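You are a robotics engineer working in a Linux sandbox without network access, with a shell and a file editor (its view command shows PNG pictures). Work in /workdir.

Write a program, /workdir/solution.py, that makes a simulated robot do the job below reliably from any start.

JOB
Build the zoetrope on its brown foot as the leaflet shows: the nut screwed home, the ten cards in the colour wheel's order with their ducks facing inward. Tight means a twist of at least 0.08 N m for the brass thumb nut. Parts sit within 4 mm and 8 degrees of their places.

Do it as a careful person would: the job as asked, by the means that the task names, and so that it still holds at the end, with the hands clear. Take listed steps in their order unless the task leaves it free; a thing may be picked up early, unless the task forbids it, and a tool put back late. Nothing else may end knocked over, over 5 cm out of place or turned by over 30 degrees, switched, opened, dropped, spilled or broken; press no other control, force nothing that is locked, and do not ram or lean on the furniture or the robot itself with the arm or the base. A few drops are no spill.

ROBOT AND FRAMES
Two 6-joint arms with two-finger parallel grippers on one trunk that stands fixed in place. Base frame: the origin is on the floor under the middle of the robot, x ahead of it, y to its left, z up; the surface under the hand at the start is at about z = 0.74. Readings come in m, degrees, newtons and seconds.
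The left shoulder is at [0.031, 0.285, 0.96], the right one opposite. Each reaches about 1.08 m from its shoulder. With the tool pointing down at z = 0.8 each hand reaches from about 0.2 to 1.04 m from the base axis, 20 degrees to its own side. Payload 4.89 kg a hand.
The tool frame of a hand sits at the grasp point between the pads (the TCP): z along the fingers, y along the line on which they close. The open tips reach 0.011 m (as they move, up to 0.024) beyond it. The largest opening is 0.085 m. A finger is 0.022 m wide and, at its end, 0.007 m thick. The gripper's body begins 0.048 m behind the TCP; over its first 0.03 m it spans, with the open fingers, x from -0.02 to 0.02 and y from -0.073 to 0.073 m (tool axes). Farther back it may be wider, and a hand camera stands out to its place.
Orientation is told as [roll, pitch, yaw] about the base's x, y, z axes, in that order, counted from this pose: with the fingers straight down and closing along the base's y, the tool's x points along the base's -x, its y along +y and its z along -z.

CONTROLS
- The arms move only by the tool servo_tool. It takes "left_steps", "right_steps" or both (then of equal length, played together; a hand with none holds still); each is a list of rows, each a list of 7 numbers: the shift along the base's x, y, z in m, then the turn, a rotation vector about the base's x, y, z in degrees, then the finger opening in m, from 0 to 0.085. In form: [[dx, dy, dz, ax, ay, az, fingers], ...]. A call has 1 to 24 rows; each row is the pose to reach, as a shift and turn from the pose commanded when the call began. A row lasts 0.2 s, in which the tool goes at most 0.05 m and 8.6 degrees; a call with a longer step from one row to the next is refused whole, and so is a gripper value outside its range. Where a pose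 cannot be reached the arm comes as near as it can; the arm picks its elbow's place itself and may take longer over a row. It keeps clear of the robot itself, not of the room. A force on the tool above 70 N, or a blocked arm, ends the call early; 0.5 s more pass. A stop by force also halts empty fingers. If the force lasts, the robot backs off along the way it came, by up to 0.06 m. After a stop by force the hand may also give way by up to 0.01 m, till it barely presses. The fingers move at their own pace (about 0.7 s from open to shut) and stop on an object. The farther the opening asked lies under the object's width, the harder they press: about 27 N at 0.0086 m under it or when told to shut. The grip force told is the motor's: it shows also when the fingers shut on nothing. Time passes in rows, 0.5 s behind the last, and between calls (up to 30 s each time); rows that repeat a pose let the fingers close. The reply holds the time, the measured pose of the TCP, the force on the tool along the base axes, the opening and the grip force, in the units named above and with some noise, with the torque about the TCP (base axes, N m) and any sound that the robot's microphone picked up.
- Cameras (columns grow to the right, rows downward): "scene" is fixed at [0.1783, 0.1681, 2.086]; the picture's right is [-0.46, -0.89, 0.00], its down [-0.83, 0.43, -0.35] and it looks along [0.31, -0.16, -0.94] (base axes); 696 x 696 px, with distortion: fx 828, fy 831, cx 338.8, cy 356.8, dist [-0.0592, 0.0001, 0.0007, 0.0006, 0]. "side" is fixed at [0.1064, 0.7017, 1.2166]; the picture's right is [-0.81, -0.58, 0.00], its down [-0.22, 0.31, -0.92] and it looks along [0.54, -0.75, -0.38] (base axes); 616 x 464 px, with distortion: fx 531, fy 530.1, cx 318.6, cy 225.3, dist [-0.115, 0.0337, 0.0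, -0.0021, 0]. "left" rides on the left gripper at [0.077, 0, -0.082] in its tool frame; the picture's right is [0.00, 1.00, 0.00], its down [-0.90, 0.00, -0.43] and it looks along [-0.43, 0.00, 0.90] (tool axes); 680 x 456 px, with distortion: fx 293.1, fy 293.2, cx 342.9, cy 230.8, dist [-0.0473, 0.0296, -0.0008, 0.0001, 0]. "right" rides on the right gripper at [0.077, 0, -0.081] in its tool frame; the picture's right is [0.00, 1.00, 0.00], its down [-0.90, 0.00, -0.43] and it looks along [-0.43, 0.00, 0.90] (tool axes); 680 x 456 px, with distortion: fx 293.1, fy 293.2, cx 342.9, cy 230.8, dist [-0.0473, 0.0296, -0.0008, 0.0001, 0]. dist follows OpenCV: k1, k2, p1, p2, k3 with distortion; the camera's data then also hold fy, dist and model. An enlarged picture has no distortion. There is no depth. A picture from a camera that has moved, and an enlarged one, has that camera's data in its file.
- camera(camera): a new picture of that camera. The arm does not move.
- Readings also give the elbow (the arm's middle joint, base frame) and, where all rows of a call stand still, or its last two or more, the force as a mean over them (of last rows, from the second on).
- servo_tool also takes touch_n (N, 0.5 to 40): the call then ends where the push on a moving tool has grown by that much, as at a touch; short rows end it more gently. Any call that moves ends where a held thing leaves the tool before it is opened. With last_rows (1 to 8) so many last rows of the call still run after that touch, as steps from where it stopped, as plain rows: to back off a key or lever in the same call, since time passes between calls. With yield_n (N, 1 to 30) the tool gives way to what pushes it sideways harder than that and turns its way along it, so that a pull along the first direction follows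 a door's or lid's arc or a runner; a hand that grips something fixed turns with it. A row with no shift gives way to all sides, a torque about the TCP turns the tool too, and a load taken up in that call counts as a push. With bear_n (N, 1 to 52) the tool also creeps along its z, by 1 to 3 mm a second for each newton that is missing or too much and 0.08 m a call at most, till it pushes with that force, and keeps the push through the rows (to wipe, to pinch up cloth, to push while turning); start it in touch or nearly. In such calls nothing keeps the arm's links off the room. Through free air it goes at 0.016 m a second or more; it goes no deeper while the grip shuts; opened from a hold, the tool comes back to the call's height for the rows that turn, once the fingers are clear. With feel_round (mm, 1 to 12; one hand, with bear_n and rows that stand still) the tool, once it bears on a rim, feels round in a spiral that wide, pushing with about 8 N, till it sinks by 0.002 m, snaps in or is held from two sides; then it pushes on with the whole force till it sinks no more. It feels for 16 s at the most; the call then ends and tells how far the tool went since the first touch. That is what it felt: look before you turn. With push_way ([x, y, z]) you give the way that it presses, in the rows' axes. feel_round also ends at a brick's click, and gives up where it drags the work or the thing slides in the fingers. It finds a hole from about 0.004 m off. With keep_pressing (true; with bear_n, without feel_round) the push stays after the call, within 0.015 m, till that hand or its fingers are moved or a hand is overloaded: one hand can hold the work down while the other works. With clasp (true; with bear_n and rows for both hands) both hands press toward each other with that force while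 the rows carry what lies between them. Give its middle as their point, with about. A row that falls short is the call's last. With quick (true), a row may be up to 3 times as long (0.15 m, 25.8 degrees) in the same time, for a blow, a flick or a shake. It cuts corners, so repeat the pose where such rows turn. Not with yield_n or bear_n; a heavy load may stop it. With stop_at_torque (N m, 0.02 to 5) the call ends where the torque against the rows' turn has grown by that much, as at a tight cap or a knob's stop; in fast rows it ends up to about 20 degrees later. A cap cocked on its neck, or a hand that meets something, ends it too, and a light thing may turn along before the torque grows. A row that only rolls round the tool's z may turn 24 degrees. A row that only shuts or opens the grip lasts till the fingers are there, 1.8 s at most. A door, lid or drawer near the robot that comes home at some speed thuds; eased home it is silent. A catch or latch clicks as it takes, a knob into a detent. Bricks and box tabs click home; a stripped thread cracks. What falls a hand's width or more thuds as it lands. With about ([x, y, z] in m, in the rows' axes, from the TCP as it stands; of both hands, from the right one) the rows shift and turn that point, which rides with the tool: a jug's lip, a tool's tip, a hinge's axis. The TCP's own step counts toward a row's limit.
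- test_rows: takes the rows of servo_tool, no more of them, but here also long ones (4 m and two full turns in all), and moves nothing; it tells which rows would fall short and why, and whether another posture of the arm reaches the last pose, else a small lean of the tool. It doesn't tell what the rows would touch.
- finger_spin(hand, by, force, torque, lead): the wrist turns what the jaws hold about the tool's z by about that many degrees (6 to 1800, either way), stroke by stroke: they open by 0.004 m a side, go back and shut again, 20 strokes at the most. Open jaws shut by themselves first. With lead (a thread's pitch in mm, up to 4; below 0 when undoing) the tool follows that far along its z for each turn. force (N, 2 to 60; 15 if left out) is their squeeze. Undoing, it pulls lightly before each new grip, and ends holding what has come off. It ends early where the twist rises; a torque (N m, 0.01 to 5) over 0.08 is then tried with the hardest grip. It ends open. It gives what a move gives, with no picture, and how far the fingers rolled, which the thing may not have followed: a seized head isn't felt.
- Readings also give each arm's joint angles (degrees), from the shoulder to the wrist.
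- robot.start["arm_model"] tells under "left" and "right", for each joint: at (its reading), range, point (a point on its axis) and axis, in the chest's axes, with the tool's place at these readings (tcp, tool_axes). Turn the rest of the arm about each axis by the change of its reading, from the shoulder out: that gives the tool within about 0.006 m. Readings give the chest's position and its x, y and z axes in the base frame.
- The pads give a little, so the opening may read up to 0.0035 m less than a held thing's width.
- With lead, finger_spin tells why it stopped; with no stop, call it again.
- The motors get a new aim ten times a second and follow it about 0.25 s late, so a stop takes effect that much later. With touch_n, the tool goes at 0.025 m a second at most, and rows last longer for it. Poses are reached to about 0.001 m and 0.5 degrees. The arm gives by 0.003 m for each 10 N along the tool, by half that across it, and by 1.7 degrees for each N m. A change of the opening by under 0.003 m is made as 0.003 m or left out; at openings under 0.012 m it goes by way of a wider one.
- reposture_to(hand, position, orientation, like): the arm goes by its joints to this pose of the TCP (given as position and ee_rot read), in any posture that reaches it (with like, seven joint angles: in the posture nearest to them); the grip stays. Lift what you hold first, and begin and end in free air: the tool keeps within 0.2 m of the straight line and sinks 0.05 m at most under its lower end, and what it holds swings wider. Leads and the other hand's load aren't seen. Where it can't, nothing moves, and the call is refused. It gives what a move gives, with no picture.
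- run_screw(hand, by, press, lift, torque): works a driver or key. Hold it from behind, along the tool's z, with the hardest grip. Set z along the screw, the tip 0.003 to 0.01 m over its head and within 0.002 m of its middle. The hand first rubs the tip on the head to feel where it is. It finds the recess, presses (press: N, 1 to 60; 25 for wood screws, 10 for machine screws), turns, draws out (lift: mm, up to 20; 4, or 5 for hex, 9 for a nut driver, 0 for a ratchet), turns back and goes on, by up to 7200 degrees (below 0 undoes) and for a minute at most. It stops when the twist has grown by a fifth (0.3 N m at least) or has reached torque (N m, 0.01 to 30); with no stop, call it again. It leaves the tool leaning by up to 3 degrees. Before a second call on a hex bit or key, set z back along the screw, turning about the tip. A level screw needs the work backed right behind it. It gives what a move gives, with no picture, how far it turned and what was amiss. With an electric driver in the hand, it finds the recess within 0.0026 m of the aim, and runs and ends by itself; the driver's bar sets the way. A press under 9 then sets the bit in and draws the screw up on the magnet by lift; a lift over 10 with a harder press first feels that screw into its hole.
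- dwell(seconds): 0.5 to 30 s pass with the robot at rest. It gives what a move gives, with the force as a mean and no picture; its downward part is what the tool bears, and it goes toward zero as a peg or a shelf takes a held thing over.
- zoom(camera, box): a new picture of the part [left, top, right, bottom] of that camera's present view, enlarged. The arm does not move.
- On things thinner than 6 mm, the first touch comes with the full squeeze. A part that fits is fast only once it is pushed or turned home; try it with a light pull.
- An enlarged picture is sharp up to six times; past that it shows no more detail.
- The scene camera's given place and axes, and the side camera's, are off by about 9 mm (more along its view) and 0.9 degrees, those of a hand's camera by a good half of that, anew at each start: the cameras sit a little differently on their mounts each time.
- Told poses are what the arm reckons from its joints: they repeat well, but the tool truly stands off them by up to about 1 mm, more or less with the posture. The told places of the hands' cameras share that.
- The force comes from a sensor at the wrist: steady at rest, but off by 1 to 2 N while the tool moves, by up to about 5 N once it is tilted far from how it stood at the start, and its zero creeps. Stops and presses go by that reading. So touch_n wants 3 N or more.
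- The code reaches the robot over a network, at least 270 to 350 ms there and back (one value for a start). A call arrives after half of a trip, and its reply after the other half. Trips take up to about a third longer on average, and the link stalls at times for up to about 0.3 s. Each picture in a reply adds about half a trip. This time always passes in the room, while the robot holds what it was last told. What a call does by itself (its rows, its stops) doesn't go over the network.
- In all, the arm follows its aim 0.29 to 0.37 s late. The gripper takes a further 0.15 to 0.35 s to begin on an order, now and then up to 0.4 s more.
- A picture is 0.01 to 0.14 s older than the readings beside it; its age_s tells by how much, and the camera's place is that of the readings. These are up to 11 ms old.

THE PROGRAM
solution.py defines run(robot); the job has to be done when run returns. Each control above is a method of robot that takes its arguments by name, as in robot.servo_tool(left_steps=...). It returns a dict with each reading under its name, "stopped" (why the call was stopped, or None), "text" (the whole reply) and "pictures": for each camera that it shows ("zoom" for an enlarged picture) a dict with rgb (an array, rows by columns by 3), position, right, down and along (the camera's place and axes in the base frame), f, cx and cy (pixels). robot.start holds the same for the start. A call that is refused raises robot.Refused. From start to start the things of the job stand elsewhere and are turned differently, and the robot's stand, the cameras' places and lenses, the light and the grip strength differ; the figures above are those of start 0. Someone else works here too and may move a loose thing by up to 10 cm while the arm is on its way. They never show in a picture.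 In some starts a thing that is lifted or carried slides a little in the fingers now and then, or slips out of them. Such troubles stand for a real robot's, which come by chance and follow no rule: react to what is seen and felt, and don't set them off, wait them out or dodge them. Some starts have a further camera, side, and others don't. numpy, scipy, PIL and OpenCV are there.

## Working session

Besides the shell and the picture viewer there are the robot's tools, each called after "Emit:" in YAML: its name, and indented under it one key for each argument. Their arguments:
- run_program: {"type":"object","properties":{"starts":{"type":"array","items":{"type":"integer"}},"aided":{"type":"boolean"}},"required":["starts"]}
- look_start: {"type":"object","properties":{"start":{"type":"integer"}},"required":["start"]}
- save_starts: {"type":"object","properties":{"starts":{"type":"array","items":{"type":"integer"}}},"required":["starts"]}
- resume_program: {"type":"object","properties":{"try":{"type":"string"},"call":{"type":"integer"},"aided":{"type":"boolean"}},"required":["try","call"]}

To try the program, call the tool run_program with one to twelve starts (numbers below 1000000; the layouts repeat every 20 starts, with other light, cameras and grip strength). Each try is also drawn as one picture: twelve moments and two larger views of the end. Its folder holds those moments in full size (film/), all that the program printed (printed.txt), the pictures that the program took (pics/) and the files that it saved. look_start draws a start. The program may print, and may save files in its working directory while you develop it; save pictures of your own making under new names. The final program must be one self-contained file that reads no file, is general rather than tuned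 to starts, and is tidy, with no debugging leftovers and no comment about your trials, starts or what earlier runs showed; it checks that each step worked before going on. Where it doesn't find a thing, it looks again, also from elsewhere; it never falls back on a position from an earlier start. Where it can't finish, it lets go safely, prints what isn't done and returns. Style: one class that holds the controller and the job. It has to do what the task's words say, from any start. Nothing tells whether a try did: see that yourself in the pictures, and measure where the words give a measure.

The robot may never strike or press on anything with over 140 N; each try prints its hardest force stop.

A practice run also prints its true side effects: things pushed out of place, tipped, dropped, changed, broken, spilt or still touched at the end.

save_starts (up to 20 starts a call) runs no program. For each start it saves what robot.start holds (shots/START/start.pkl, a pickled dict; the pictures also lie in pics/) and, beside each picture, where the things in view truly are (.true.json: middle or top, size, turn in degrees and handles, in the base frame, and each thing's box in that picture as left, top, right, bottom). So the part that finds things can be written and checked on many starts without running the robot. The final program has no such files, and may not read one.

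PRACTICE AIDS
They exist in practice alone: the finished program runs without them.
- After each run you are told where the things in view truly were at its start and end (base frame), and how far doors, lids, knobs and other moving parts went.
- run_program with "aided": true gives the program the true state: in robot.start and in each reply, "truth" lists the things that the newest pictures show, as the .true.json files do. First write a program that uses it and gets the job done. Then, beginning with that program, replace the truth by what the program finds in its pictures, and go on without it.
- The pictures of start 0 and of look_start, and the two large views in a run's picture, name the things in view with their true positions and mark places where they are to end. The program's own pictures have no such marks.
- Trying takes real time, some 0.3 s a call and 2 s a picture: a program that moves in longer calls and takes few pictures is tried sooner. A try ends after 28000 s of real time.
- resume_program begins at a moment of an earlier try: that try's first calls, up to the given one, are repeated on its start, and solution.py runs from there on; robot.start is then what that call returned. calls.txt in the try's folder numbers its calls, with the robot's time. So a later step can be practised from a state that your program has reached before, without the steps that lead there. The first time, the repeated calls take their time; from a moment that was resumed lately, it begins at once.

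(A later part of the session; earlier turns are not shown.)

```bash
cd /workdir/dev; cat src/a_head.py
```

```text
"""Builds the zoetrope: bead, disc, washer, nut, ten cards and band, in the leaflet's order.

All places are in the board's frame: origin at the middle of the mat's top, x toward the
leaflet, y toward the colour wheel. The mat's printed grid gives each hand camera's pose in
that frame, and every part is measured where it lies and again in the hand.
"""
from functools import partial
from itertools import product
from types import SimpleNamespace

import cv2
import numpy as np
from scipy.ndimage import uniform_filter
from scipy.optimize import least_squares, linear_sum_assignment
from scipy.spatial import cKDTree
from scipy.spatial.transform import Rotation

HANDS = ("left", "right")
SIDE = {"left": 1.0, "right": -1.0}
DOWN = np.diag([-1.0, 1.0, -1.0])
UP = np.array([0.0, 0.0, 1.0])
FACING = np.array([0.0, 1.0, 0.0])  # where a card's duck looks, in the card's own frame
WIDE = 0.085

# The kit, in metres.
BOARD_THICKNESS = 0.016
MAT = np.array([0.164, 0.399])
CELL = np.array([0.049697, 0.049875])
MAT_COLOUR = np.array([121.0, 156.0, 196.0])  # every picture is balanced so that the mat has this colour
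FOOT_PLACE, FOOT_RADIUS, FOOT_TOP = np.array([-0.06, 0.0, 0.0]), 0.055, 0.026
SHOULDER, THREAD_START, TIP, TIP_RADIUS = 0.088, 0.095, 0.101, 0.0021
NUT_BOSS, NUT_TORQUE, STROKE = 0.0075, 0.12, 276.0
PARTS = {  # heights: of its wall's edges, of the fingertips on it, and of its underside when mounted
    "bead": SimpleNamespace(radius=0.011, height=0.014, hole=0.0043, wall=(0.0, 0.014), pinch=0.005, seat=0.026),
    "disc": SimpleNamespace(radius=0.014, height=0.040, hole=0.0043, wall=(0.005, 0.04), pinch=0.017, seat=0.040),
    "washer": SimpleNamespace(radius=0.013, height=0.008, hole=0.0043, wall=(0.0, 0.008), pinch=0.002, seat=0.080),
    "nut": SimpleNamespace(radius=0.0128, height=0.014, hole=0.0033, wall=(0.0046, 0.0134), pinch=0.004, seat=0.089),
}
DISC_RADIUS, RIM, SLOT_RADIUS, SLOT_FLOOR = 0.079, 0.015, 0.066, 0.005
BAND_OUTER, BAND_INNER, BAND_HEIGHT, BAND_PINCH = 0.0746, 0.0721, 0.024, 0.009
CARD_WIDTH, CARD_THICKNESS, CARD_HEIGHT, CARD_PINCH = 0.036, 0.0024, 0.072, 0.026
DRUM = PARTS["disc"].seat
BAND_SEAT, CARD_TOPS = DRUM + RIM, DRUM + SLOT_FLOOR + CARD_HEIGHT
STATION = -90.0  # the bearing from the spindle at which the cards are put in
RACK_CORNERS, RACK_TOP, RACK_FLOOR = np.array([[-0.116, -0.351], [0.064, -0.118]]), 0.016, 0.004
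RACK_ROWS = {-0.1: (-0.175, -0.235, -0.295), -0.025: (-0.145, -0.205, -0.265, -0.325), 0.05: (-0.175, -0.235, -0.295)}
PEGS = ((0.08, 0.035), (0.08, 0.105))
WHEEL = np.array([-0.0785, 0.3385, 0.0])
COLOURS = {  # redness and blueness on a card; brightness, redness and blueness on the wheel
    "red": ((1.00, -0.12), (-0.34, 0.77, -0.05)), "orange": ((0.59, -0.73), (0.18, 0.26, -0.34)),
    "yellow": ((0.24, -0.95), (0.44, -0.01, -0.45)), "green": ((-0.56, -0.68), (0.40, -0.53, -0.59)),
    "teal": ((-0.95, -0.08), (0.41, -0.87, -0.01)), "blue": ((-0.61, 0.38), (0.25, -0.49, 0.25)),
    "purple": ((0.35, 0.60), (-0.15, 0.34, 0.57)), "pink": ((0.41, 0.19), (0.28, 0.16, 0.15)),
    "brown": ((0.37, -0.43), (-0.12, 0.30, -0.33)), "white": ((0.00, 0.00), (0.47, -0.03, 0.04)),
}


# ---------------------------------------------------------------- geometry

def pose(position=(0, 0, 0), rotation=np.eye(3)):
    matrix = np.eye(4)
    matrix[:3, :3] = rotation
    matrix[:3, 3] = position
    return matrix


def turn(yaw=0.0, roll=0.0, pitch=0.0):
    return Rotation.from_euler("xyz", [roll, pitch, yaw], degrees=True).as_matrix()


def tool_pose(position, yaw=0.0, roll=0.0, pitch=0.0):
    return pose(position, turn(yaw, roll, pitch) @ DOWN)


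def tool_angles(tool):
    """Yaw, roll and pitch of a tool pose."""
    roll, pitch, yaw = Rotation.from_matrix(tool[:3, :3] @ DOWN).as_euler("xyz", degrees=True)
    return np.array([yaw, roll, pitch])


def motion(six):
    """The pose for a shift and a rotation vector."""
    return pose(six[:3], Rotation.from_rotvec(six[3:6]).as_matrix())


def six_of(matrix):
    return np.r_[matrix[:3, 3], Rotation.from_matrix(matrix[:3, :3]).as_rotvec()]


def shifted(matrix, shift):
    return pose(shift) @ matrix


def apply(matrix, points):
    return np.asarray(points) @ matrix[:3, :3].T + matrix[:3, 3]


def inverse(matrix):
    return pose(-matrix[:3, :3].T @ matrix[:3, 3], matrix[:3, :3].T)


def heading(degrees):
    angle = np.radians(degrees)
    return np.stack([np.cos(angle), np.sin(angle), np.zeros_like(angle)], -1)


def bearing(vector):
    return np.degrees(np.arctan2(vector[1], vector[0]))


def wrap(degrees, period=360.0):
    return (degrees + period / 2) % period - period / 2


def tilt_of(matrix):
    return np.degrees(np.arccos(np.clip(matrix[2, 2], -1, 1)))


def segment(start, end, step):
    """An outline, as rows of point and tangent, along a straight line."""
    start, end = np.asarray(start, float), np.asarray(end, float)
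    length = np.linalg.norm(end - start)
    count = max(2, int(round(length / step)))
    points = start + (np.arange(count)[:, None] + 0.5) / count * (end - start)
    return np.hstack([points, np.tile((end - start) / length, (count, 1))])


def circle(radius, height, count=72):
    angles = np.linspace(0, 360, count, endpoint=False)
    return np.hstack([radius * heading(angles) + height * UP, heading(angles + 90)])


def grid_outline():
    """The mat's printed lines, without their crossings."""
    xs, ys = np.arange(-3, 4) * CELL[0] - 0.00025, (np.arange(16) - 7.5) * CELL[1] - 0.00025
    lines = [segment((x, a + 0.004, 0), (x, b - 0.004, 0), 0.006) for x in xs for a, b in zip(ys, ys[1:])]
    lines += [segment((a + 0.004, y, 0), (b - 0.004, y, 0), 0.006) for y in ys for a, b in zip(xs, xs[1:])]
    return np.vstack(lines)


# ---------------------------------------------------------------- pictures

def make_view(picture):
    """A picture with its camera's pose as the robot tells it."""
    u, _, v = np.linalg.svd(np.array([picture["right"], picture["down"], picture["along"]]).T)
    told = pose(picture["position"], u @ v)
    return SimpleNamespace(rgb=np.array(picture["rgb"], np.float32), told=told, pose=told, f=picture["f"],
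                           centre=np.array([picture["cx"], picture["cy"]]) - 0.5, hidden=None)


def project(view, points):
    local = (np.asarray(points) - view.pose[:3, 3]) @ view.pose[:3, :3]
    return local[..., :2] / np.maximum(local[..., 2:], 1e-4) * view.f + view.centre


def sample(image, pixels, outside=np.nan):
    flat = np.clip(pixels, -9, 9999).astype(np.float32).reshape(-1, pixels.shape[-2], 2)
    values = cv2.remap(image, flat, None, cv2.INTER_LINEAR, borderValue=[outside] * 4)
    return values.reshape(pixels.shape[:-1] + image.shape[2:])


def in_sight(view, pixels):
    """Whether these pixels lie in the picture and clear of the camera's own gripper."""
    hidden = view.hidden if view.hidden is not None else np.zeros(view.rgb.shape[:2], np.float32)
    return sample(hidden, pixels, 1.0) < 0.01


def plane_points(middle, half, step):
    """A level raster of points round a middle."""
    xs, ys = (np.arange(-round(h / step), round(h / step) + 1) * step for h in half)
    return np.stack([*np.meshgrid(xs, ys, indexing="ij"), np.zeros((len(xs), len(ys)))], -1) + middle


def blueness(rgb):
    return (rgb[..., 2] - rgb[..., 0]) / (rgb[..., 2] + rgb[..., 0] + 20)


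def find_lines(profile, offsets, scale):
    """Where a thin bright line on blue crosses each profile, and whether one does."""
    flank = np.maximum(3.0, 0.0016 * scale)[:, None]
    left, middle, right = profile(offsets - flank), profile(offsets), profile(offsets + flank)
    on_mat = (blueness(left) > 0.07) & (blueness(right) > 0.07) & (np.abs(left - right).max(-1) < 25)
    strength = np.nan_to_num(np.where(on_mat, middle[..., 0] - np.maximum(left[..., 0], right[..., 0]), 0))
    found = offsets[np.arange(len(offsets)), strength.argmax(1)]
    for _ in range(2):
        near = found[:, None] + np.linspace(-1, 1, 15) * flank
        red = np.nan_to_num(profile(near)[..., 0])
        red -= np.maximum(red[:, :1], red[:, -1:])
        red = np.clip(red - 0.15 * red.max(1, keepdims=True), 0, None) + 1e-6
        found = (red * near).sum(1) / red.sum(1)
    return found, strength.max(1) > 10


def match_outline(view, outline, placement, reach, finder):
    """Pairs outline points with image features that lie within reach, across the outline."""
    points = apply(placement, outline[:, :3])
    pixels = project(view, points)
    seen = in_sight(view, pixels[None])[0]
    outline, points, pixels = outline[seen], points[seen], pixels[seen]
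    if not len(points):
        return None
    along = project(view, points + 1e-4 * outline[:, 3:6] @ placement[:3, :3].T) - pixels
    along /= np.linalg.norm(along, axis=1, keepdims=True) + 1e-12
    across = along[:, ::-1] * [-1, 1]
    scale = view.f / ((points - view.pose[:3, 3]) @ view.pose[:3, 2])

    def profile(offsets):
        line = pixels[:, None] + offsets[..., None] * across[:, None]
        return sum(sample(view.rgb, line + k * along[:, None]) for k in (-1.5, 0, 1.5)) / 3

    span = np.maximum(reach * scale, 2.0)
    found, good = finder(profile, span[:, None] * np.linspace(-1, 1, 41), scale)
    return SimpleNamespace(view=view, points=outline[good, :3], across=across[good], scale=scale[good],
                           pixels=(pixels + found[:, None] * across)[good], looked=len(points))


def fit_outline(views, outline, guess, slack, reaches, finder, start=None):
    """Refines a thing's pose so that its outline meets the pictures.

    slack holds the expected errors of the guess along and about its own axes (m, degrees).
    Returns the pose, how many points agree with it, and their share of those in sight.
    """
    slack = np.r_[slack[:3], np.radians(slack[3:])]
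    change = np.zeros(6) if start is None else six_of(inverse(guess) @ start) / slack
    for reach in reaches:
        placement = guess @ motion(change * slack)
        matches = [match_outline(view, outline(view, placement) if callable(outline) else outline,
                                 placement, reach, finder) for view in views]
        matches = [m for m in matches if m is not None]
        if sum(len(m.points) for m in matches) < 12:
            return guess, 0, 0.0
        noise = np.concatenate([np.maximum(0.3, 0.15 * reach * m.scale) for m in matches])

        def misses(trial):
            there = guess @ motion(trial * slack)
            return np.concatenate([((project(m.view, apply(there, m.points)) - m.pixels) * m.across).sum(1)
                                   for m in matches]) / noise

        for _ in range(6):
            error = misses(change)
            slopes = np.stack([(misses(change + 1e-3 * axis) - error) / 1e-3 for axis in np.eye(6)], 1)
            weighted = slopes.T * (0.25 / (1 + error ** 2) ** 1.5)
            change = change - np.linalg.solve(weighted @ slopes + np.eye(6), weighted @ error + change)
    agree = int((np.abs(misses(change)) < 2).sum())
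    return guess @ motion(change * slack), agree, agree / sum(m.looked for m in matches)


def best_of(fits):
    return max(fits, key=lambda fit: fit[2])
```

```bash
cd /workdir/dev; cat src/a_parts.py
```

```text
# ---------------------------------------------------------------- the parts in pictures

PIVOT = pose([0, 0, 0.004])  # a card leans about this point of it
SLOT = pose([SLOT_RADIUS, 0, SLOT_FLOOR], turn(90)) @ PIVOT


def balance(view):
    """The gains that give the mat its usual colour in this view; None if little of it is in sight."""
    pixels = project(view, plane_points(np.zeros(3), MAT, 0.005))
    colours = sample(view.rgb, pixels, 0.0)[in_sight(view, pixels)]
    if len(colours) < 300:
        return None
    blue = blueness(colours)
    return MAT_COLOUR / np.median(colours[blue > np.percentile(blue, 90) - 0.12], 0)


def tones(rgb):
    """Brightness against the mat's, redness and blueness, on a log scale."""
    level = np.log((rgb + 8) / (MAT_COLOUR[1] + 8))
    return level[..., 1], *(np.clip(level[..., k] - level[..., 1], -1.1, 1.1) for k in (0, 2))


def ramp(value, zero, one):
    return np.clip((value - zero) / (one - zero), 0, 1)


def likeness(rgb, name):
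    """How well colours suit a part, from 0 to 1."""
    light, red, blue = tones(rgb)
    if name == "bead":
        return ramp(light, 0.1, 0.3) * ramp(np.hypot(red, blue), 0.22, 0.12)
    if name == "washer":
        return (0.6 + 0.4 * ramp(light, -0.1, -0.3)) * ramp(np.hypot(red, blue), 0.22, 0.12)
    if name == "nut":
        return ramp(blue, -0.65, -0.85) * ramp(red, 0.55, 0.45)
    if name == "band":
        return ramp(red, 0.45, 0.75) * ramp(blue, -0.4, -0.25)
    return ramp(light, -0.05, 0.2) * ramp(red - blue, -0.15, -0.02)


def ring_mean(image, inner, outer, step):
    reach = int(outer / step) + 1
    distance = np.hypot(*np.mgrid[-reach:reach + 1, -reach:reach + 1]) * step
    kernel = ((distance >= inner) & (distance <= outer)).astype(np.float32)
    return cv2.filter2D(image.astype(np.float32), -1, kernel / kernel.sum())


def darkness(rgb, size):
    """How much darker than its surroundings each pixel of a thin feature is."""
    green = np.log(rgb[..., 1] + 8)
    return cv2.morphologyEx(green, cv2.MORPH_BLACKHAT, np.ones((size, size), np.uint8))


def score_map(view, name, points, step):
    """How much each point of a level raster looks like the middle of the part's top."""
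    pixels = project(view, points)
    seen = in_sight(view, pixels)
    rgb = sample(view.rgb, pixels, 0.0)
    like = likeness(rgb, name) * seen
    if name == "band":
        score = 1.5 * (ring_mean(like, 0.070, 0.078, step) - ring_mean(like, 0, 0.05, step))
        return score, ring_mean(seen, 0.07, 0.078, step) > 0.6
    if name == "disc":
        slots = ramp(darkness(rgb, 5), 0.05, 0.3) * seen
        score = 2 * (ring_mean(slots, 0.062, 0.071, step) - ring_mean(slots, 0.02, 0.048, step))
        return score * ring_mean(like, 0, 0.052, step), ring_mean(seen, 0.06, 0.07, step) > 0.7
    part = PARTS[name]
    score = ring_mean(like, part.hole + 0.001, part.radius - 0.001, step)
    score -= ring_mean(like, part.radius + 0.004, part.radius + 0.008, step)
    score -= (0.2 if name == "washer" else 0.6) * ring_mean(like, 0, part.hole - 0.001, step)
    if name == "washer":
        score *= 1 - 0.6 * (np.linalg.norm((points - WHEEL)[..., :2], axis=-1) < 0.02)
    return score, ring_mean(seen, 0, part.radius, step) > 0.95


def terrain(points, with_disc):
    """The height of what a loose thing would lie on at each of these places."""
    flat = points[..., :2]
    floor = np.where((np.abs(flat) < MAT + 0.002).all(-1), 0.0, -BOARD_THICKNESS)
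    floor[((flat > RACK_CORNERS[0]) & (flat < RACK_CORNERS[1])).all(-1)] = RACK_TOP
    floor[np.linalg.norm(flat - FOOT_PLACE[:2], axis=-1) < FOOT_RADIUS] = DRUM + SLOT_FLOOR if with_disc else FOOT_TOP
    return floor


def candidates(views, name, with_disc, middle=(0, 0), half=(0.3, 0.5)):
    """The likeliest places for a part, best first."""
    step = 0.002 if name in ("band", "disc") else 0.001
    top = {"band": BAND_HEIGHT / 2, "disc": RIM}.get(name) or PARTS[name].height
    points = plane_points(np.array([*middle[:2], top]), half, step)
    floors = terrain(points, with_disc)
    score = np.zeros(floors.shape, np.float32)
    for floor in np.unique(floors):
        maps = [score_map(view, name, points + floor * UP, step) for view in views]
        total = sum(np.clip(score, 0, None) ** 2 * seen for score, seen in maps)
        score[floors == floor] = np.sqrt(total / np.maximum(sum(seen for _, seen in maps), 1))[floors == floor]
    peaks = np.argwhere((score == cv2.dilate(score, np.ones((25, 25), np.uint8))) & (score > 0.15))
    peaks = sorted(peaks.tolist(), key=lambda peak: -score[peak[0], peak[1]])
    print('   cand', name, [((points[i, j][:2] * 1000).round().tolist(), floors[i, j], round(float(score[i, j]), 2)) for i, j in peaks[:3]])  #DBG
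    return [points[i, j] + (floors[i, j] - top) * UP for i, j in peaks]


def edge_finder(measure=None, least=0.06):
    """Finds the step in each profile: any change of colour, or a fall of the measure from inside to outside."""
    def finder(profile, offsets, scale):
        inside, outside = profile(offsets - 1), profile(offsets + 1)
        if measure is None:
            step = np.linalg.norm(np.log((inside + 30) / (outside + 30)), axis=-1)
        else:
            step = measure(inside) - measure(outside)
        step = np.nan_to_num(step)
        rows = np.arange(len(step))
        best = (step * np.exp(-0.5 * np.linspace(-1, 1, step.shape[1]) ** 2)).argmax(1)
        weight = np.clip(step - 0.6 * step[rows, best, None], 0, None) + 1e-9
        weight *= np.abs(offsets - offsets[rows, best, None]) < 2.5
        good = (step[rows, best] > least) & (best > 0) & (best < step.shape[1] - 1)
        return (weight * offsets).sum(1) / weight.sum(1), good
    return finder


def brightness(rgb):
    return np.log(rgb.mean(-1) + 30)


def redness(rgb):
    return np.log((rgb[..., 0] + 20) / (rgb[..., 1] + 20))


def reversed_outline(outline):
    return outline * [1, 1, 1, -1, -1, -1]


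def wall_faces_camera(view, placement, outline):
    camera = apply(inverse(placement), view.pose[:3, 3])
    return ((camera - outline[:, :3])[:, :2] * outline[:, :2]).sum(1) > 0


def ring_outline(name):
    part = PARTS[name]

    def outline(view, placement):
        above = apply(inverse(placement), view.pose[:3, 3])[2] > part.height / 2
        far, near = (circle(part.radius, height) for height in (part.wall if above else part.wall[::-1]))
        boss = circle(NUT_BOSS, 0, 36 * (name == "nut" and not above))
        return np.vstack([near, circle(part.hole, part.height * above, 36), boss,
                          far[wall_faces_camera(view, placement, far)]])
    return outline


def band_outline(view, placement):
    """The edges between the band's red and what lies behind it."""
    outer, inner = circle(BAND_OUTER, 0, 180), reversed_outline(circle(BAND_INNER, 0, 180))
    outer[:, 2] = np.where(wall_faces_camera(view, placement, outer), 0, BAND_HEIGHT)
    inner[:, 2] = np.where(wall_faces_camera(view, placement, inner), BAND_HEIGHT, 0)
    return np.vstack([outer, inner])


def decagon(apothem, height, half=0.015, step=0.004):
    """The middle stretch of each of ten sides, the first of which faces along x."""
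    side = segment((apothem, -half, height), (apothem, half, height), step)
    return np.vstack([np.hstack([side[:, :3] @ turn(36 * k).T, side[:, 3:] @ turn(36 * k).T]) for k in range(10)])


def disc_outline():
    """The edges of the rim's bright top, of the slots below it and of the hub's hole."""
    falling = [decagon(0.075, RIM), decagon(0.0633, RIM), decagon(0.0646, RIM - 0.002)]
    rising = [decagon(0.056, RIM), decagon(0.0687, RIM), decagon(0.0674, RIM - 0.002),
              circle(PARTS["disc"].hole, PARTS["disc"].height, 36)]
    return np.vstack(falling + [reversed_outline(edge) for edge in rising])


def leanings(degrees, step=45):
    """No lean, and a lean by each of these angles toward all sides."""
    return [np.eye(3)] + [Rotation.from_rotvec(angle * heading(way), degrees=True).as_matrix()
                          for angle in degrees for way in range(0, 360, step)]


def raster(*ranges):
    """The motions for every combination of shifts along x, y, z (m) and turns about them (degrees)."""
    six = np.stack(np.meshgrid(*ranges, indexing="ij"), -1).reshape(-1, 6).astype(float)
    motions = np.tile(np.eye(4), (len(six), 1, 1))
    motions[:, :3, 3], motions[:, :3, :3] = six[:, :3], Rotation.from_rotvec(six[:, 3:], degrees=True).as_matrix()
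    return motions


def spread(half, step):
    return np.arange(-round(half / step), round(half / step) + 1) * step


def placed(places, points):
    """The points as they lie for each of many poses."""
    return points @ places[:, :3, :3].transpose(0, 2, 1) + places[:, None, :3, 3]


def climb(score, place, steps, sizes):
    """Improves a pose by trying shifts and turns, of these steps times each size in turn."""
    for size in sizes:
        trials = place @ raster(*([0, -size * step, size * step] if step else 0 for step in steps))
        place = trials[score(trials).argmax()]
    return place


def edge_scores(view, outline, guesses, width, normal=UP, plain=False):
    """For each guess, how much of its outline, which lies across this normal, runs along a change of colour.

    With plain, only those points count that have one and the same colour on their inner side.
    """
    scale = view.f / ((guesses[len(guesses) // 2, :3, 3] - view.pose[:3, 3]) @ view.pose[:3, 2])
    level = cv2.GaussianBlur(np.log(view.rgb + 30), (0, 0), max(0.7, 0.4 * width * scale))
    outward = width * np.cross(outline[:, 3:], normal)
    scores = []
    for batch in np.array_split(guesses, len(guesses) // 2000 + 1):
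        pixels = [project(view, placed(batch, outline[:, :3] + side)) for side in (-outward, outward)]
        inside, outside = (sample(level, side) for side in pixels)
        score = np.tanh(np.linalg.norm(inside - outside, axis=-1) / 0.25) * in_sight(view, pixels[0])
        if plain:
            score *= np.exp(-np.square((inside - np.median(inside, 1, keepdims=True)) / 0.25).sum(-1))
        scores.append(np.nan_to_num(score).mean(1))
    return np.concatenate(scores)


def best_guess(view, outline, guesses, *how):
    return guesses[edge_scores(view, outline, guesses, *how).argmax()]


def fit_ring(view, name, guess, slack, motions):
    outline = ring_outline(name)
    start = best_guess(view, outline(view, guess)[::2], guess @ motions, 0.0007)
    return fit_outline([view], outline, guess, slack, (0.002, 0.001, 0.0007), edge_finder(), start)


def card_outline():
    """The edges round the coloured part of a card's face: its foot, its sides and the white oval's rim."""
    x, y, angles = CARD_WIDTH / 2, CARD_THICKNESS / 2, np.radians(np.arange(190, 351, 8))
    oval = np.c_[0.0165 * np.cos(angles), np.full(len(angles), y), 0.0418 + 0.0225 * np.sin(angles)]
    along = np.gradient(oval, axis=0)
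    return np.vstack([segment((-x, y, 0.003), (-x, y, CARD_HEIGHT), 0.002), segment((x, y, CARD_HEIGHT), (x, y, 0.003), 0.002),
                      segment((x - 0.003, y, 0), (0.003 - x, y, 0), 0.001),
                      np.hstack([oval, along / np.linalg.norm(along, axis=1, keepdims=True)])])


def fit_card(view, guess, motions, slack):
    outline = card_outline()
    start = best_guess(view, outline, guess @ motions, 0.0008, FACING, True)
    return fit_outline([view], outline[outline[:, 2] < 0.04], guess, slack, (0.0015, 0.001, 0.0006),
                       edge_finder(least=0.03), start)


def fit_card_edge(view, guess):
    """Corrects the plane of a card that the camera sees edge on against the mat."""
    x, y = -CARD_WIDTH / 2, CARD_THICKNESS / 2 + 0.0002
    outline = np.vstack([segment((x, y, 0.03), (x, y, 0.004), 0.001), segment((x, -y, 0.004), (x, -y, 0.03), 0.001)])
    return fit_outline([view], outline, guess, [1e-5, 0.001, 1e-5, 0.01, 0.01, 0.01], (0.002, 0.001, 0.0008),
                       edge_finder(lambda rgb: -blueness(rgb), 0.03))


def card_colour(view, place, heights):
    """Redness and blueness of a card's face at these heights on it, or None if they are not in sight."""
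    points = [[x, CARD_THICKNESS / 2, z] for x in np.linspace(-0.014, 0.014, 9) for z in heights]
    pixels = project(view, apply(place, points))[None]
    colours = sample(view.rgb, pixels)[in_sight(view, pixels)]
    return np.array(tones(np.median(colours, 0))[1:]) if len(colours) > 5 else None


def colour_miss(tone, colour, palest):
    """How far redness and blueness lie from a card's colour, which the light may have paled or deepened."""
    known = np.array(COLOURS[colour][0])
    share = np.clip(tone @ known / (known @ known + 1e-6), palest, 2.5)
    return np.linalg.norm(tone - share[..., None] * known, axis=-1)


def cards_in_drum(view, axis):
    """For each slot's bearing, how surely a view down the axis shows a card in it (above 0), and its outward lean.

    A card tells by its edges, and by hiding the outer half of the rim.
    """
    x, y, leans = CARD_WIDTH / 2, CARD_THICKNESS / 2, spread(7, 0.5)
    top = np.vstack([segment((-x, side, CARD_HEIGHT), (x, side, CARD_HEIGHT), 0.003) for side in (-y, y)])
    sides = np.vstack([segment((side, y, 0.02), (side, y, CARD_HEIGHT), 0.004) for side in (-x, x)])
    drums = pose(axis + DRUM * UP) @ raster(0, 0, 0, 0, 0, range(360))
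    places = (drums[:, None] @ SLOT @ raster(spread(0.001, 0.001), 0, 0, leans, 0, 0) @ inverse(PIVOT)).reshape(-1, 4, 4)
    scores = (edge_scores(view, top, places, 0.0007) * edge_scores(view, sides, places, 0.001, FACING)).reshape(360, -1)
    first = np.square(scores.max(1)).reshape(10, 36).sum(0).argmax()
    rims = (placed(drums, segment((x, -0.015, RIM), (x, 0.015, RIM), 0.001)[:, :3]) for x in (0.0595, 0.072))
    inner, outer = (np.log(sample(view.rgb, project(view, rim), 0.0) + 30) for rim in rims)
    signs = scores.max(1) + 2 * np.minimum(np.linalg.norm(inner - outer, axis=-1).mean(1), 0.2)
    print('   drum scores', signs[first::36].round(2))  #DBG
    return {way: (signs[way] - 0.78, leans[scores[way].argmax() % len(leans)]) for way in range(first, 360, 36)}


def row_ends(ways):
    """Of the bearings of cards in the drum, those that have no card next to them clockwise."""
    return [way for way in ways if (way - 36) % 360 not in ways]


def name_colours(samples, kind):
    """Gives each of ten samples its own colour's name; also returns the worst mismatch."""
    known = np.array([values[kind] for values in COLOURS.values()])
    cost = np.linalg.norm(np.array(samples)[:, None] - known, axis=-1)
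    rows, columns = linear_sum_assignment(cost ** 2)
    return [list(COLOURS)[k] for k in columns], cost[rows, columns].max()


def fit_band(views, guess, slack):
    return fit_outline(views, band_outline, guess, slack, (0.016, 0.008, 0.004, 0.002, 0.001),
                       edge_finder(redness, 0.12))


def disc_on_axis(view, axis):
    """The level pose on the axis at which the disc's outline fits into the mat's blue."""
    places = pose(axis + DRUM * UP) @ raster(0, 0, np.arange(0, 0.05, 0.002), 0, 0, 0)
    rings = (project(view, placed(places, circle(radius, RIM)[:, :3])) for radius in (0.074, 0.080))
    inner, outer = (blueness(sample(view.rgb, ring, 0.0)).mean(1) for ring in rings)
    return places[(outer - inner).argmax()]


def fit_disc(view, guess, slack):
    """The disc's pose: first roughly by the dark slots, then exactly by the edges."""
    scale = view.f / ((guess[:3, 3] - view.pose[:3, 3]) @ view.pose[:3, 2])
    dark = cv2.GaussianBlur(ramp(darkness(view.rgb, int(0.008 * scale) | 1), 0.05, 0.5), (0, 0), 0.0008 * scale)
    slots = decagon(SLOT_RADIUS, RIM - 0.002, 0.018, 0.006)[:, :3]
    dividers = SLOT_RADIUS / np.cos(np.radians(18)) * heading(np.arange(18, 360, 36)) + RIM * UP

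    def ranked(places):
        slot, divider = (sample(dark, project(view, placed(places, marks)), 0.0).mean(1) for marks in (slots, dividers))
        return places[np.argsort(0.3 * divider - slot)]

    shifts = spread(slack[0], 0.002)
    level = raster(shifts, shifts, 0, 0, 0, range(-18, 18, 4))
    starts = [ranked(guess @ pose(rotation=lean) @ level)[:3] for lean in leanings([10] if slack[3] > 4 else [])]
    fits = []
    for place in ranked(np.concatenate(starts))[:8]:
        for size in (1.0, 1.0, 1.0, 0.5, 0.5):
            steps = np.minimum(slack, size * np.array([0.001, 0.001, 0.002, 1.5, 1.5, 1.5]))
            place = ranked(place @ raster(*np.outer(steps, [0, -1, 1])))[0]
        turned = guess @ pose(rotation=turn(bearing((inverse(guess) @ place)[:3, 0])))
        fits.append(fit_outline([view], disc_outline(), turned, slack, (0.0015, 0.001, 0.0006, 0.0006),
                                edge_finder(brightness, 0.02), place))
        if fits[-1][2] > 0.6:
            break
    return best_of(fits)
```

```bash
cd /workdir/dev; cat src/a_search.py
```

```text
# ---------------------------------------------------------------- a card that has fallen

CARD_MIDDLE = pose([0, 0, CARD_HEIGHT / 2])


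def card_likeness(view, colour):
    """How well each pixel suits a card's colour, however pale; colours that fill the view count for little."""
    light, red, blue = tones(cv2.GaussianBlur(view.rgb, (0, 0), 1.0))
    known = np.array(COLOURS[colour][0])
    share = np.clip((red * known[0] + blue * known[1]) / (known @ known + 1e-6), 0.5, 1.3)
    like = np.exp(-((red - share * known[0]) ** 2 + (blue - share * known[1]) ** 2) / 0.2 ** 2)
    bins = tuple(np.clip((tone + 2) / step, 0, 59).astype(int) for tone, step in ((light, 0.15), (red, 0.07), (blue, 0.07)))
    counts = np.zeros((60, 60, 60))
    np.add.at(counts, bins, 1.0 / like.size)
    common = uniform_filter(counts, 3)[bins] * 27
    return (like / (1 + (common / 0.06) ** 2) * (1 - view.hidden)).astype(np.float32)


def soften(views, images, size):
    return [cv2.GaussianBlur(image, (0, 0), size * view.f / 0.25) for view, image in zip(views, images)]


def card_rim(inset=0.0, step=0.004):
    """A card's edges round its middle."""
    corners = np.array([[-1, 0, -1], [-1, 0, 1], [1, 0, 1], [1, 0, -1]]) * [CARD_WIDTH / 2 - inset, 0, CARD_HEIGHT / 2 - inset]
    return np.vstack([segment(corners[k - 1], corners[k], step) for k in range(4)])


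def card_scores(views, images, places):
    """How well the card's colour ends at its edges, for each of many poses of its middle."""
    inside, outside = card_rim(0.004, 0.007)[:, :3], card_rim(-0.005, 0.009)[:, :3]
    inside = inside[np.abs(inside[:, 2]) > 0.02]
    total = 0.0
    for view, image in zip(views, images):
        sight = places[:, :3, 3] - view.pose[:3, 3]
        facing = np.abs((sight * places[:, :3, 1]).sum(1)) / np.linalg.norm(sight, axis=1)
        within, round_it = (sample(image, project(view, placed(places, points)), 0.0).mean(1) for points in (inside, outside))
        total = total + np.sqrt(facing) * (within - round_it)
    return total / len(views)


def rough_cards(views, images, middle):
    """Rough poses for a card, round the places where all views show its colour."""
    soft, blurred = (soften(views, images, size) for size in (0.003, 0.01))
    points = np.concatenate([plane_points(np.r_[middle[:2], z], (0.18, 0.18), 0.006) for z in np.arange(0, 0.09, 0.012)])
    votes = sum(np.sqrt(sample(image, project(view, points), 0.0)) for view, image in zip(views, blurred)).ravel()
    points = points.reshape(-1, 3)
    turns = np.array([pose(rotation=turn(yaw, roll) @ turn(pitch=spin)) for roll in range(0, 91, 18)
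                      for yaw in range(0, 360, 20 if roll < 70 else 45 if roll < 90 else 360) for spin in range(0, 180, 20)])
    shifts = raster(*[spread(0.012, 0.012)] * 3, 0, 0, 0)
    for _ in range(4):
        peak = points[votes.argmax()]
        votes[np.linalg.norm((points - peak) * [1, 1, 0.4], axis=1) < 0.025] = 0
        places = (pose(peak) @ shifts[:, None] @ turns).reshape(-1, 4, 4)
        scores = np.concatenate([card_scores(views, soft, batch) for batch in np.array_split(places, 8)])
        for place in places[np.argsort(-scores)[:60:6]]:
            place = climb(partial(card_scores, views, soft), place, [0.005] * 3 + [10] * 3, (1, 1, 0.6, 0.6))
            yield climb(partial(card_scores, views, images), place, [0.005] * 3 + [10] * 3, (0.3, 0.3))


def cut_corners(view, middle):
    """How much is missing from the corners at a card's lower end, less that at its upper end."""
    inward, missing = np.arange(-0.002, 0.0061, 0.00025), 0.0
    across, along = np.meshgrid(CARD_WIDTH / 2 - inward, CARD_HEIGHT / 2 - inward, indexing="ij")
    for side, end in product((-1, 1), (-1, 1)):
        points = apply(middle, np.stack([side * across, 0 * across, end * along], -1))
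        level = np.log(sample(view.rgb, project(view, points), 0.0) + 30)
        inside = np.exp(-np.square((level - level[20:, 20:].mean((0, 1))) / 0.15).sum(-1))
        square = np.outer(inside[:, -6:].mean(1), inside[-6:].mean(0))
        clean = inside[18:, 18:].min() * (1 - inside[:3].mean()) * (1 - inside[:, :3].mean())
        missing -= end * clean * np.clip((square - inside)[:20, :20].sum() / 32, -0.5, 1.5)
    return missing


def right_way_round(views, colour, middle):
    """A card's pose, turned so that the duck is in front and its head up; and whether the views leave no doubt."""
    def tone(xs, zs):
        pixels = project(view, apply(middle, [[x, 0, z] for x in xs for z in zs]))
        return np.array(tones(np.median(sample(view.rgb, pixels[None], 0.0), (0, 1))))

    def unlike(one, other):
        return ramp(np.linalg.norm((one - other) * [0.4, 1, 1]), 0.15, 0.35)

    front, up, xs = 0.0, 2.5 * middle[2, 2], spread(0.006, 0.002)
    for view in views:
        sight = apply(inverse(middle), view.pose[:3, 3])
        facing = sight[1] / np.linalg.norm(sight)
        ends = [tone((-0.015, 0.015), end * np.array([0.02, 0.022, 0.024])) for end in (-1, 1)]
        if max(colour_miss(end[1:], colour, 0.3) for end in ends) < 0.35 and abs(facing) > 0.2:
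            lower, upper = (unlike(tone(xs, end * np.array([0.02, 0.022, 0.024])), ends[end > 0]) for end in (-1, 1))
            duck = unlike(tone(xs, spread(0.002, 0.001)), np.mean(ends, 0))
            front += facing * (2 * max(duck, lower, upper) - 1)
            up += 3 * abs(facing) * (upper - lower)
        up += facing ** 2 * cut_corners(view, middle)
    print('   way round: front %.2f up %.2f' % (front, up))  #DBG
    sure, (front, up) = bool(abs(front) > 0.5 and abs(up) > 1.5), np.copysign(1, [front, up])
    return middle @ np.diag([front * up, front, up, 1]), sure


def search_card(views, colour, middle, likely, taken):
    """The pose of the middle of a card that lies anyhow near a place, and the share of its edges that is seen.

    likely holds poses to try as well, taken those of the other cards.
    """
    images, fits = [card_likeness(view, colour) for view in views], []
    for place in (*likely, *rough_cards(views, images, middle)):
        for _ in range(2):
            place, _, share = fit_outline(views, card_rim(step=0.002), place, [0.004] * 3 + [8] * 3,
                                          (0.004, 0.003, 0.002), edge_finder())
        share *= all(np.linalg.norm((place - other)[:3, 3]) > 0.009 for other in taken)
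        fits.append((place, share, share ** 2 * card_scores(views, images, place[None])[0]))
    return best_of(fits)[:2]


# ---------------------------------------------------------------- a round part that has fallen

def shape_of(name):
    """Points on a thing's rims, in its own frame."""
    if name in ("card", "width", "length"):
        return apply(CARD_MIDDLE, card_rim(step=0.006)[:, :3])
    if name == "band":
        rims = [(BAND_OUTER, 0), (BAND_OUTER, BAND_HEIGHT)]
    else:
        rims = [(PARTS[name].radius, height) for height in PARTS[name].wall]
        rims += {"nut": [(NUT_BOSS, 0)], "disc": [(DISC_RADIUS, 0), (DISC_RADIUS, RIM)]}.get(name, [])
    return np.vstack([circle(*rim, 36)[:, :3] for rim in rims])


def upside_down(name, place):
    """A ring's pose once it is turned over with its wall staying in place."""
    return place @ pose(sum(PARTS[name].wall) * UP, turn(roll=180))


def peaks_of(scores, points, apart, count):
    """The indices of the best scores whose points lie apart."""
    for _ in range(count):
        yield scores.argmax()
        scores = np.where(np.linalg.norm(points - points[scores.argmax()], axis=1) < apart, -9, scores)


def silhouette_scores(views, levels, shape, width, places):
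    """How much of a shape's silhouette runs along a change of colour, for each of many poses."""
    rims, total = placed(places, shape), 0.0
    for view, level in zip(views, levels):
        ways = np.cross(places[0, :3, 3] - view.pose[:3, 3], heading(np.arange(0, 360, 15)) @ view.pose[:3, :3].T)
        ways /= np.linalg.norm(ways, axis=1, keepdims=True)
        points = np.take_along_axis(rims, (rims @ ways.T).argmax(1)[..., None], 1)
        inside, outside = (sample(level, project(view, points + side * ways)) for side in (-width, width))
        total = total + np.nan_to_num(np.tanh(np.linalg.norm(inside - outside, axis=-1) / 0.4)).mean(1)
    return total


def search_ring(views, name, middle):
    """Fits for a bead, washer or nut that lies anyhow near a place."""
    images = [(likeness(view.rgb, name) * (1 - view.hidden)).astype(np.float32) for view in views]
    core, surround = (soften(views, images, size) for size in (0.005, 0.018))
    sharp, soft = (soften(views, [np.log(view.rgb + 30) for view in views], size) for size in (0.0004, 0.001))
    points = np.concatenate([plane_points(np.r_[middle[:2], z], (0.16, 0.16), 0.004)
                             for z in np.arange(-0.01, 0.1, 0.008)])
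    votes = sum(np.sqrt(sample(np.maximum(blob - round_it, 0), project(view, points), 0.0))
                for view, blob, round_it in zip(views, core, surround))
    points, centred = points.reshape(-1, 3), pose(-np.mean(PARTS[name].wall) * UP)
    wall = apply(centred, shape_of(name)[:72:2])
    rough, fine = partial(silhouette_scores, views, soft, wall, 0.002), partial(silhouette_scores, views, sharp, wall, 0.0008)
    turns = np.array([pose(rotation=lean) for lean in leanings([30, 60, 90], 20)])
    shifts = raster(spread(0.003, 0.003), spread(0.003, 0.003), spread(0.009, 0.003), 0, 0, 0)
    for peak in peaks_of(votes.ravel(), points, 0.02, 4):
        places = (pose(points[peak]) @ shifts[:, None] @ turns).reshape(-1, 4, 4)
        for start in peaks_of(rough(places), places[:, :3, 2] ** 2, 0.2, 3):
            place = climb(rough, places[start], [0.0015] * 3 + [10, 10, 0], (1, 1, 1))
            place = climb(fine, place, [0.001] * 3 + [5, 5, 0], (1, 1, 0.5)) @ centred
            for guess in (place, upside_down(name, place))[:1 + (name == "nut")]:
                yield fit_outline(views, ring_outline(name), guess, [0.002] * 3 + [8, 8, 1e-3],
                                  (0.002, 0.0015, 0.001, 0.0007), edge_finder())


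def search_hoop(views, name, middle):
    """Fits for the band or the disc where it leans on something near a place, by its red wall or its dark slots."""
    def score(images, places):
        marks = [placed(places, circle(radius, 0, 20)[:, :3]) for radius in radii]
        return sum(sample(image, project(view, marks[0]), 0.0).mean(1) - sample(image, project(view, marks[1]), 0.0).mean(1)
                   for view, image in zip(views, images))

    if name == "band":
        radii, height, images = (BAND_OUTER, 0.045), BAND_HEIGHT / 2, [likeness(view.rgb, name) for view in views]
    else:
        radii, height = (SLOT_RADIUS, 0.04), RIM
        images = [ramp(darkness(view.rgb, int(0.008 * view.f / 0.27) | 1), 0.1, 0.5) for view in views]
    images = [(image * (1 - view.hidden)).astype(np.float32) for view, image in zip(views, images)]
    soft, blurred = (soften(views, images, size) for size in (0.002, 0.007))
    shifts = pose(middle * [1, 1, 0]) @ raster(spread(0.12, 0.015), spread(0.12, 0.015), np.arange(0, 0.12, 0.015), 0, 0, 0)
    places = np.array([shifts @ pose(rotation=lean) for lean in leanings([20, 40, 60, 80], 30)])
    scores, places = np.concatenate([score(blurred, batch) for batch in places]), places.reshape(-1, 4, 4)
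    rough = [climb(partial(score, blurred), places[peak], [0.007] * 3 + [7, 7, 0], (1, 1, 1, 0.5))
             for peak in peaks_of(scores, places[:, :3, 3] + 0.07 * places[:, :3, 2], 0.025, 20)]
    rough = np.array([climb(partial(score, soft), place, [0.003] * 3 + [3, 3, 0], (1, 1, 1, 0.5)) for place in rough])
    for place in rough[np.argsort(-score(soft, rough))[:3]] @ pose(-height * UP):
        if name == "band":
            yield fit_band(views, place, [0.01, 0.01, 0.01, 8, 8, 1e-3])
            continue
        for view in sorted(views, key=lambda view: -view.pose[:3, 3] @ place[:3, 2])[:2]:
            yield fit_disc(view, place, [0.006, 0.006, 0.008, 8, 8, 20])
```

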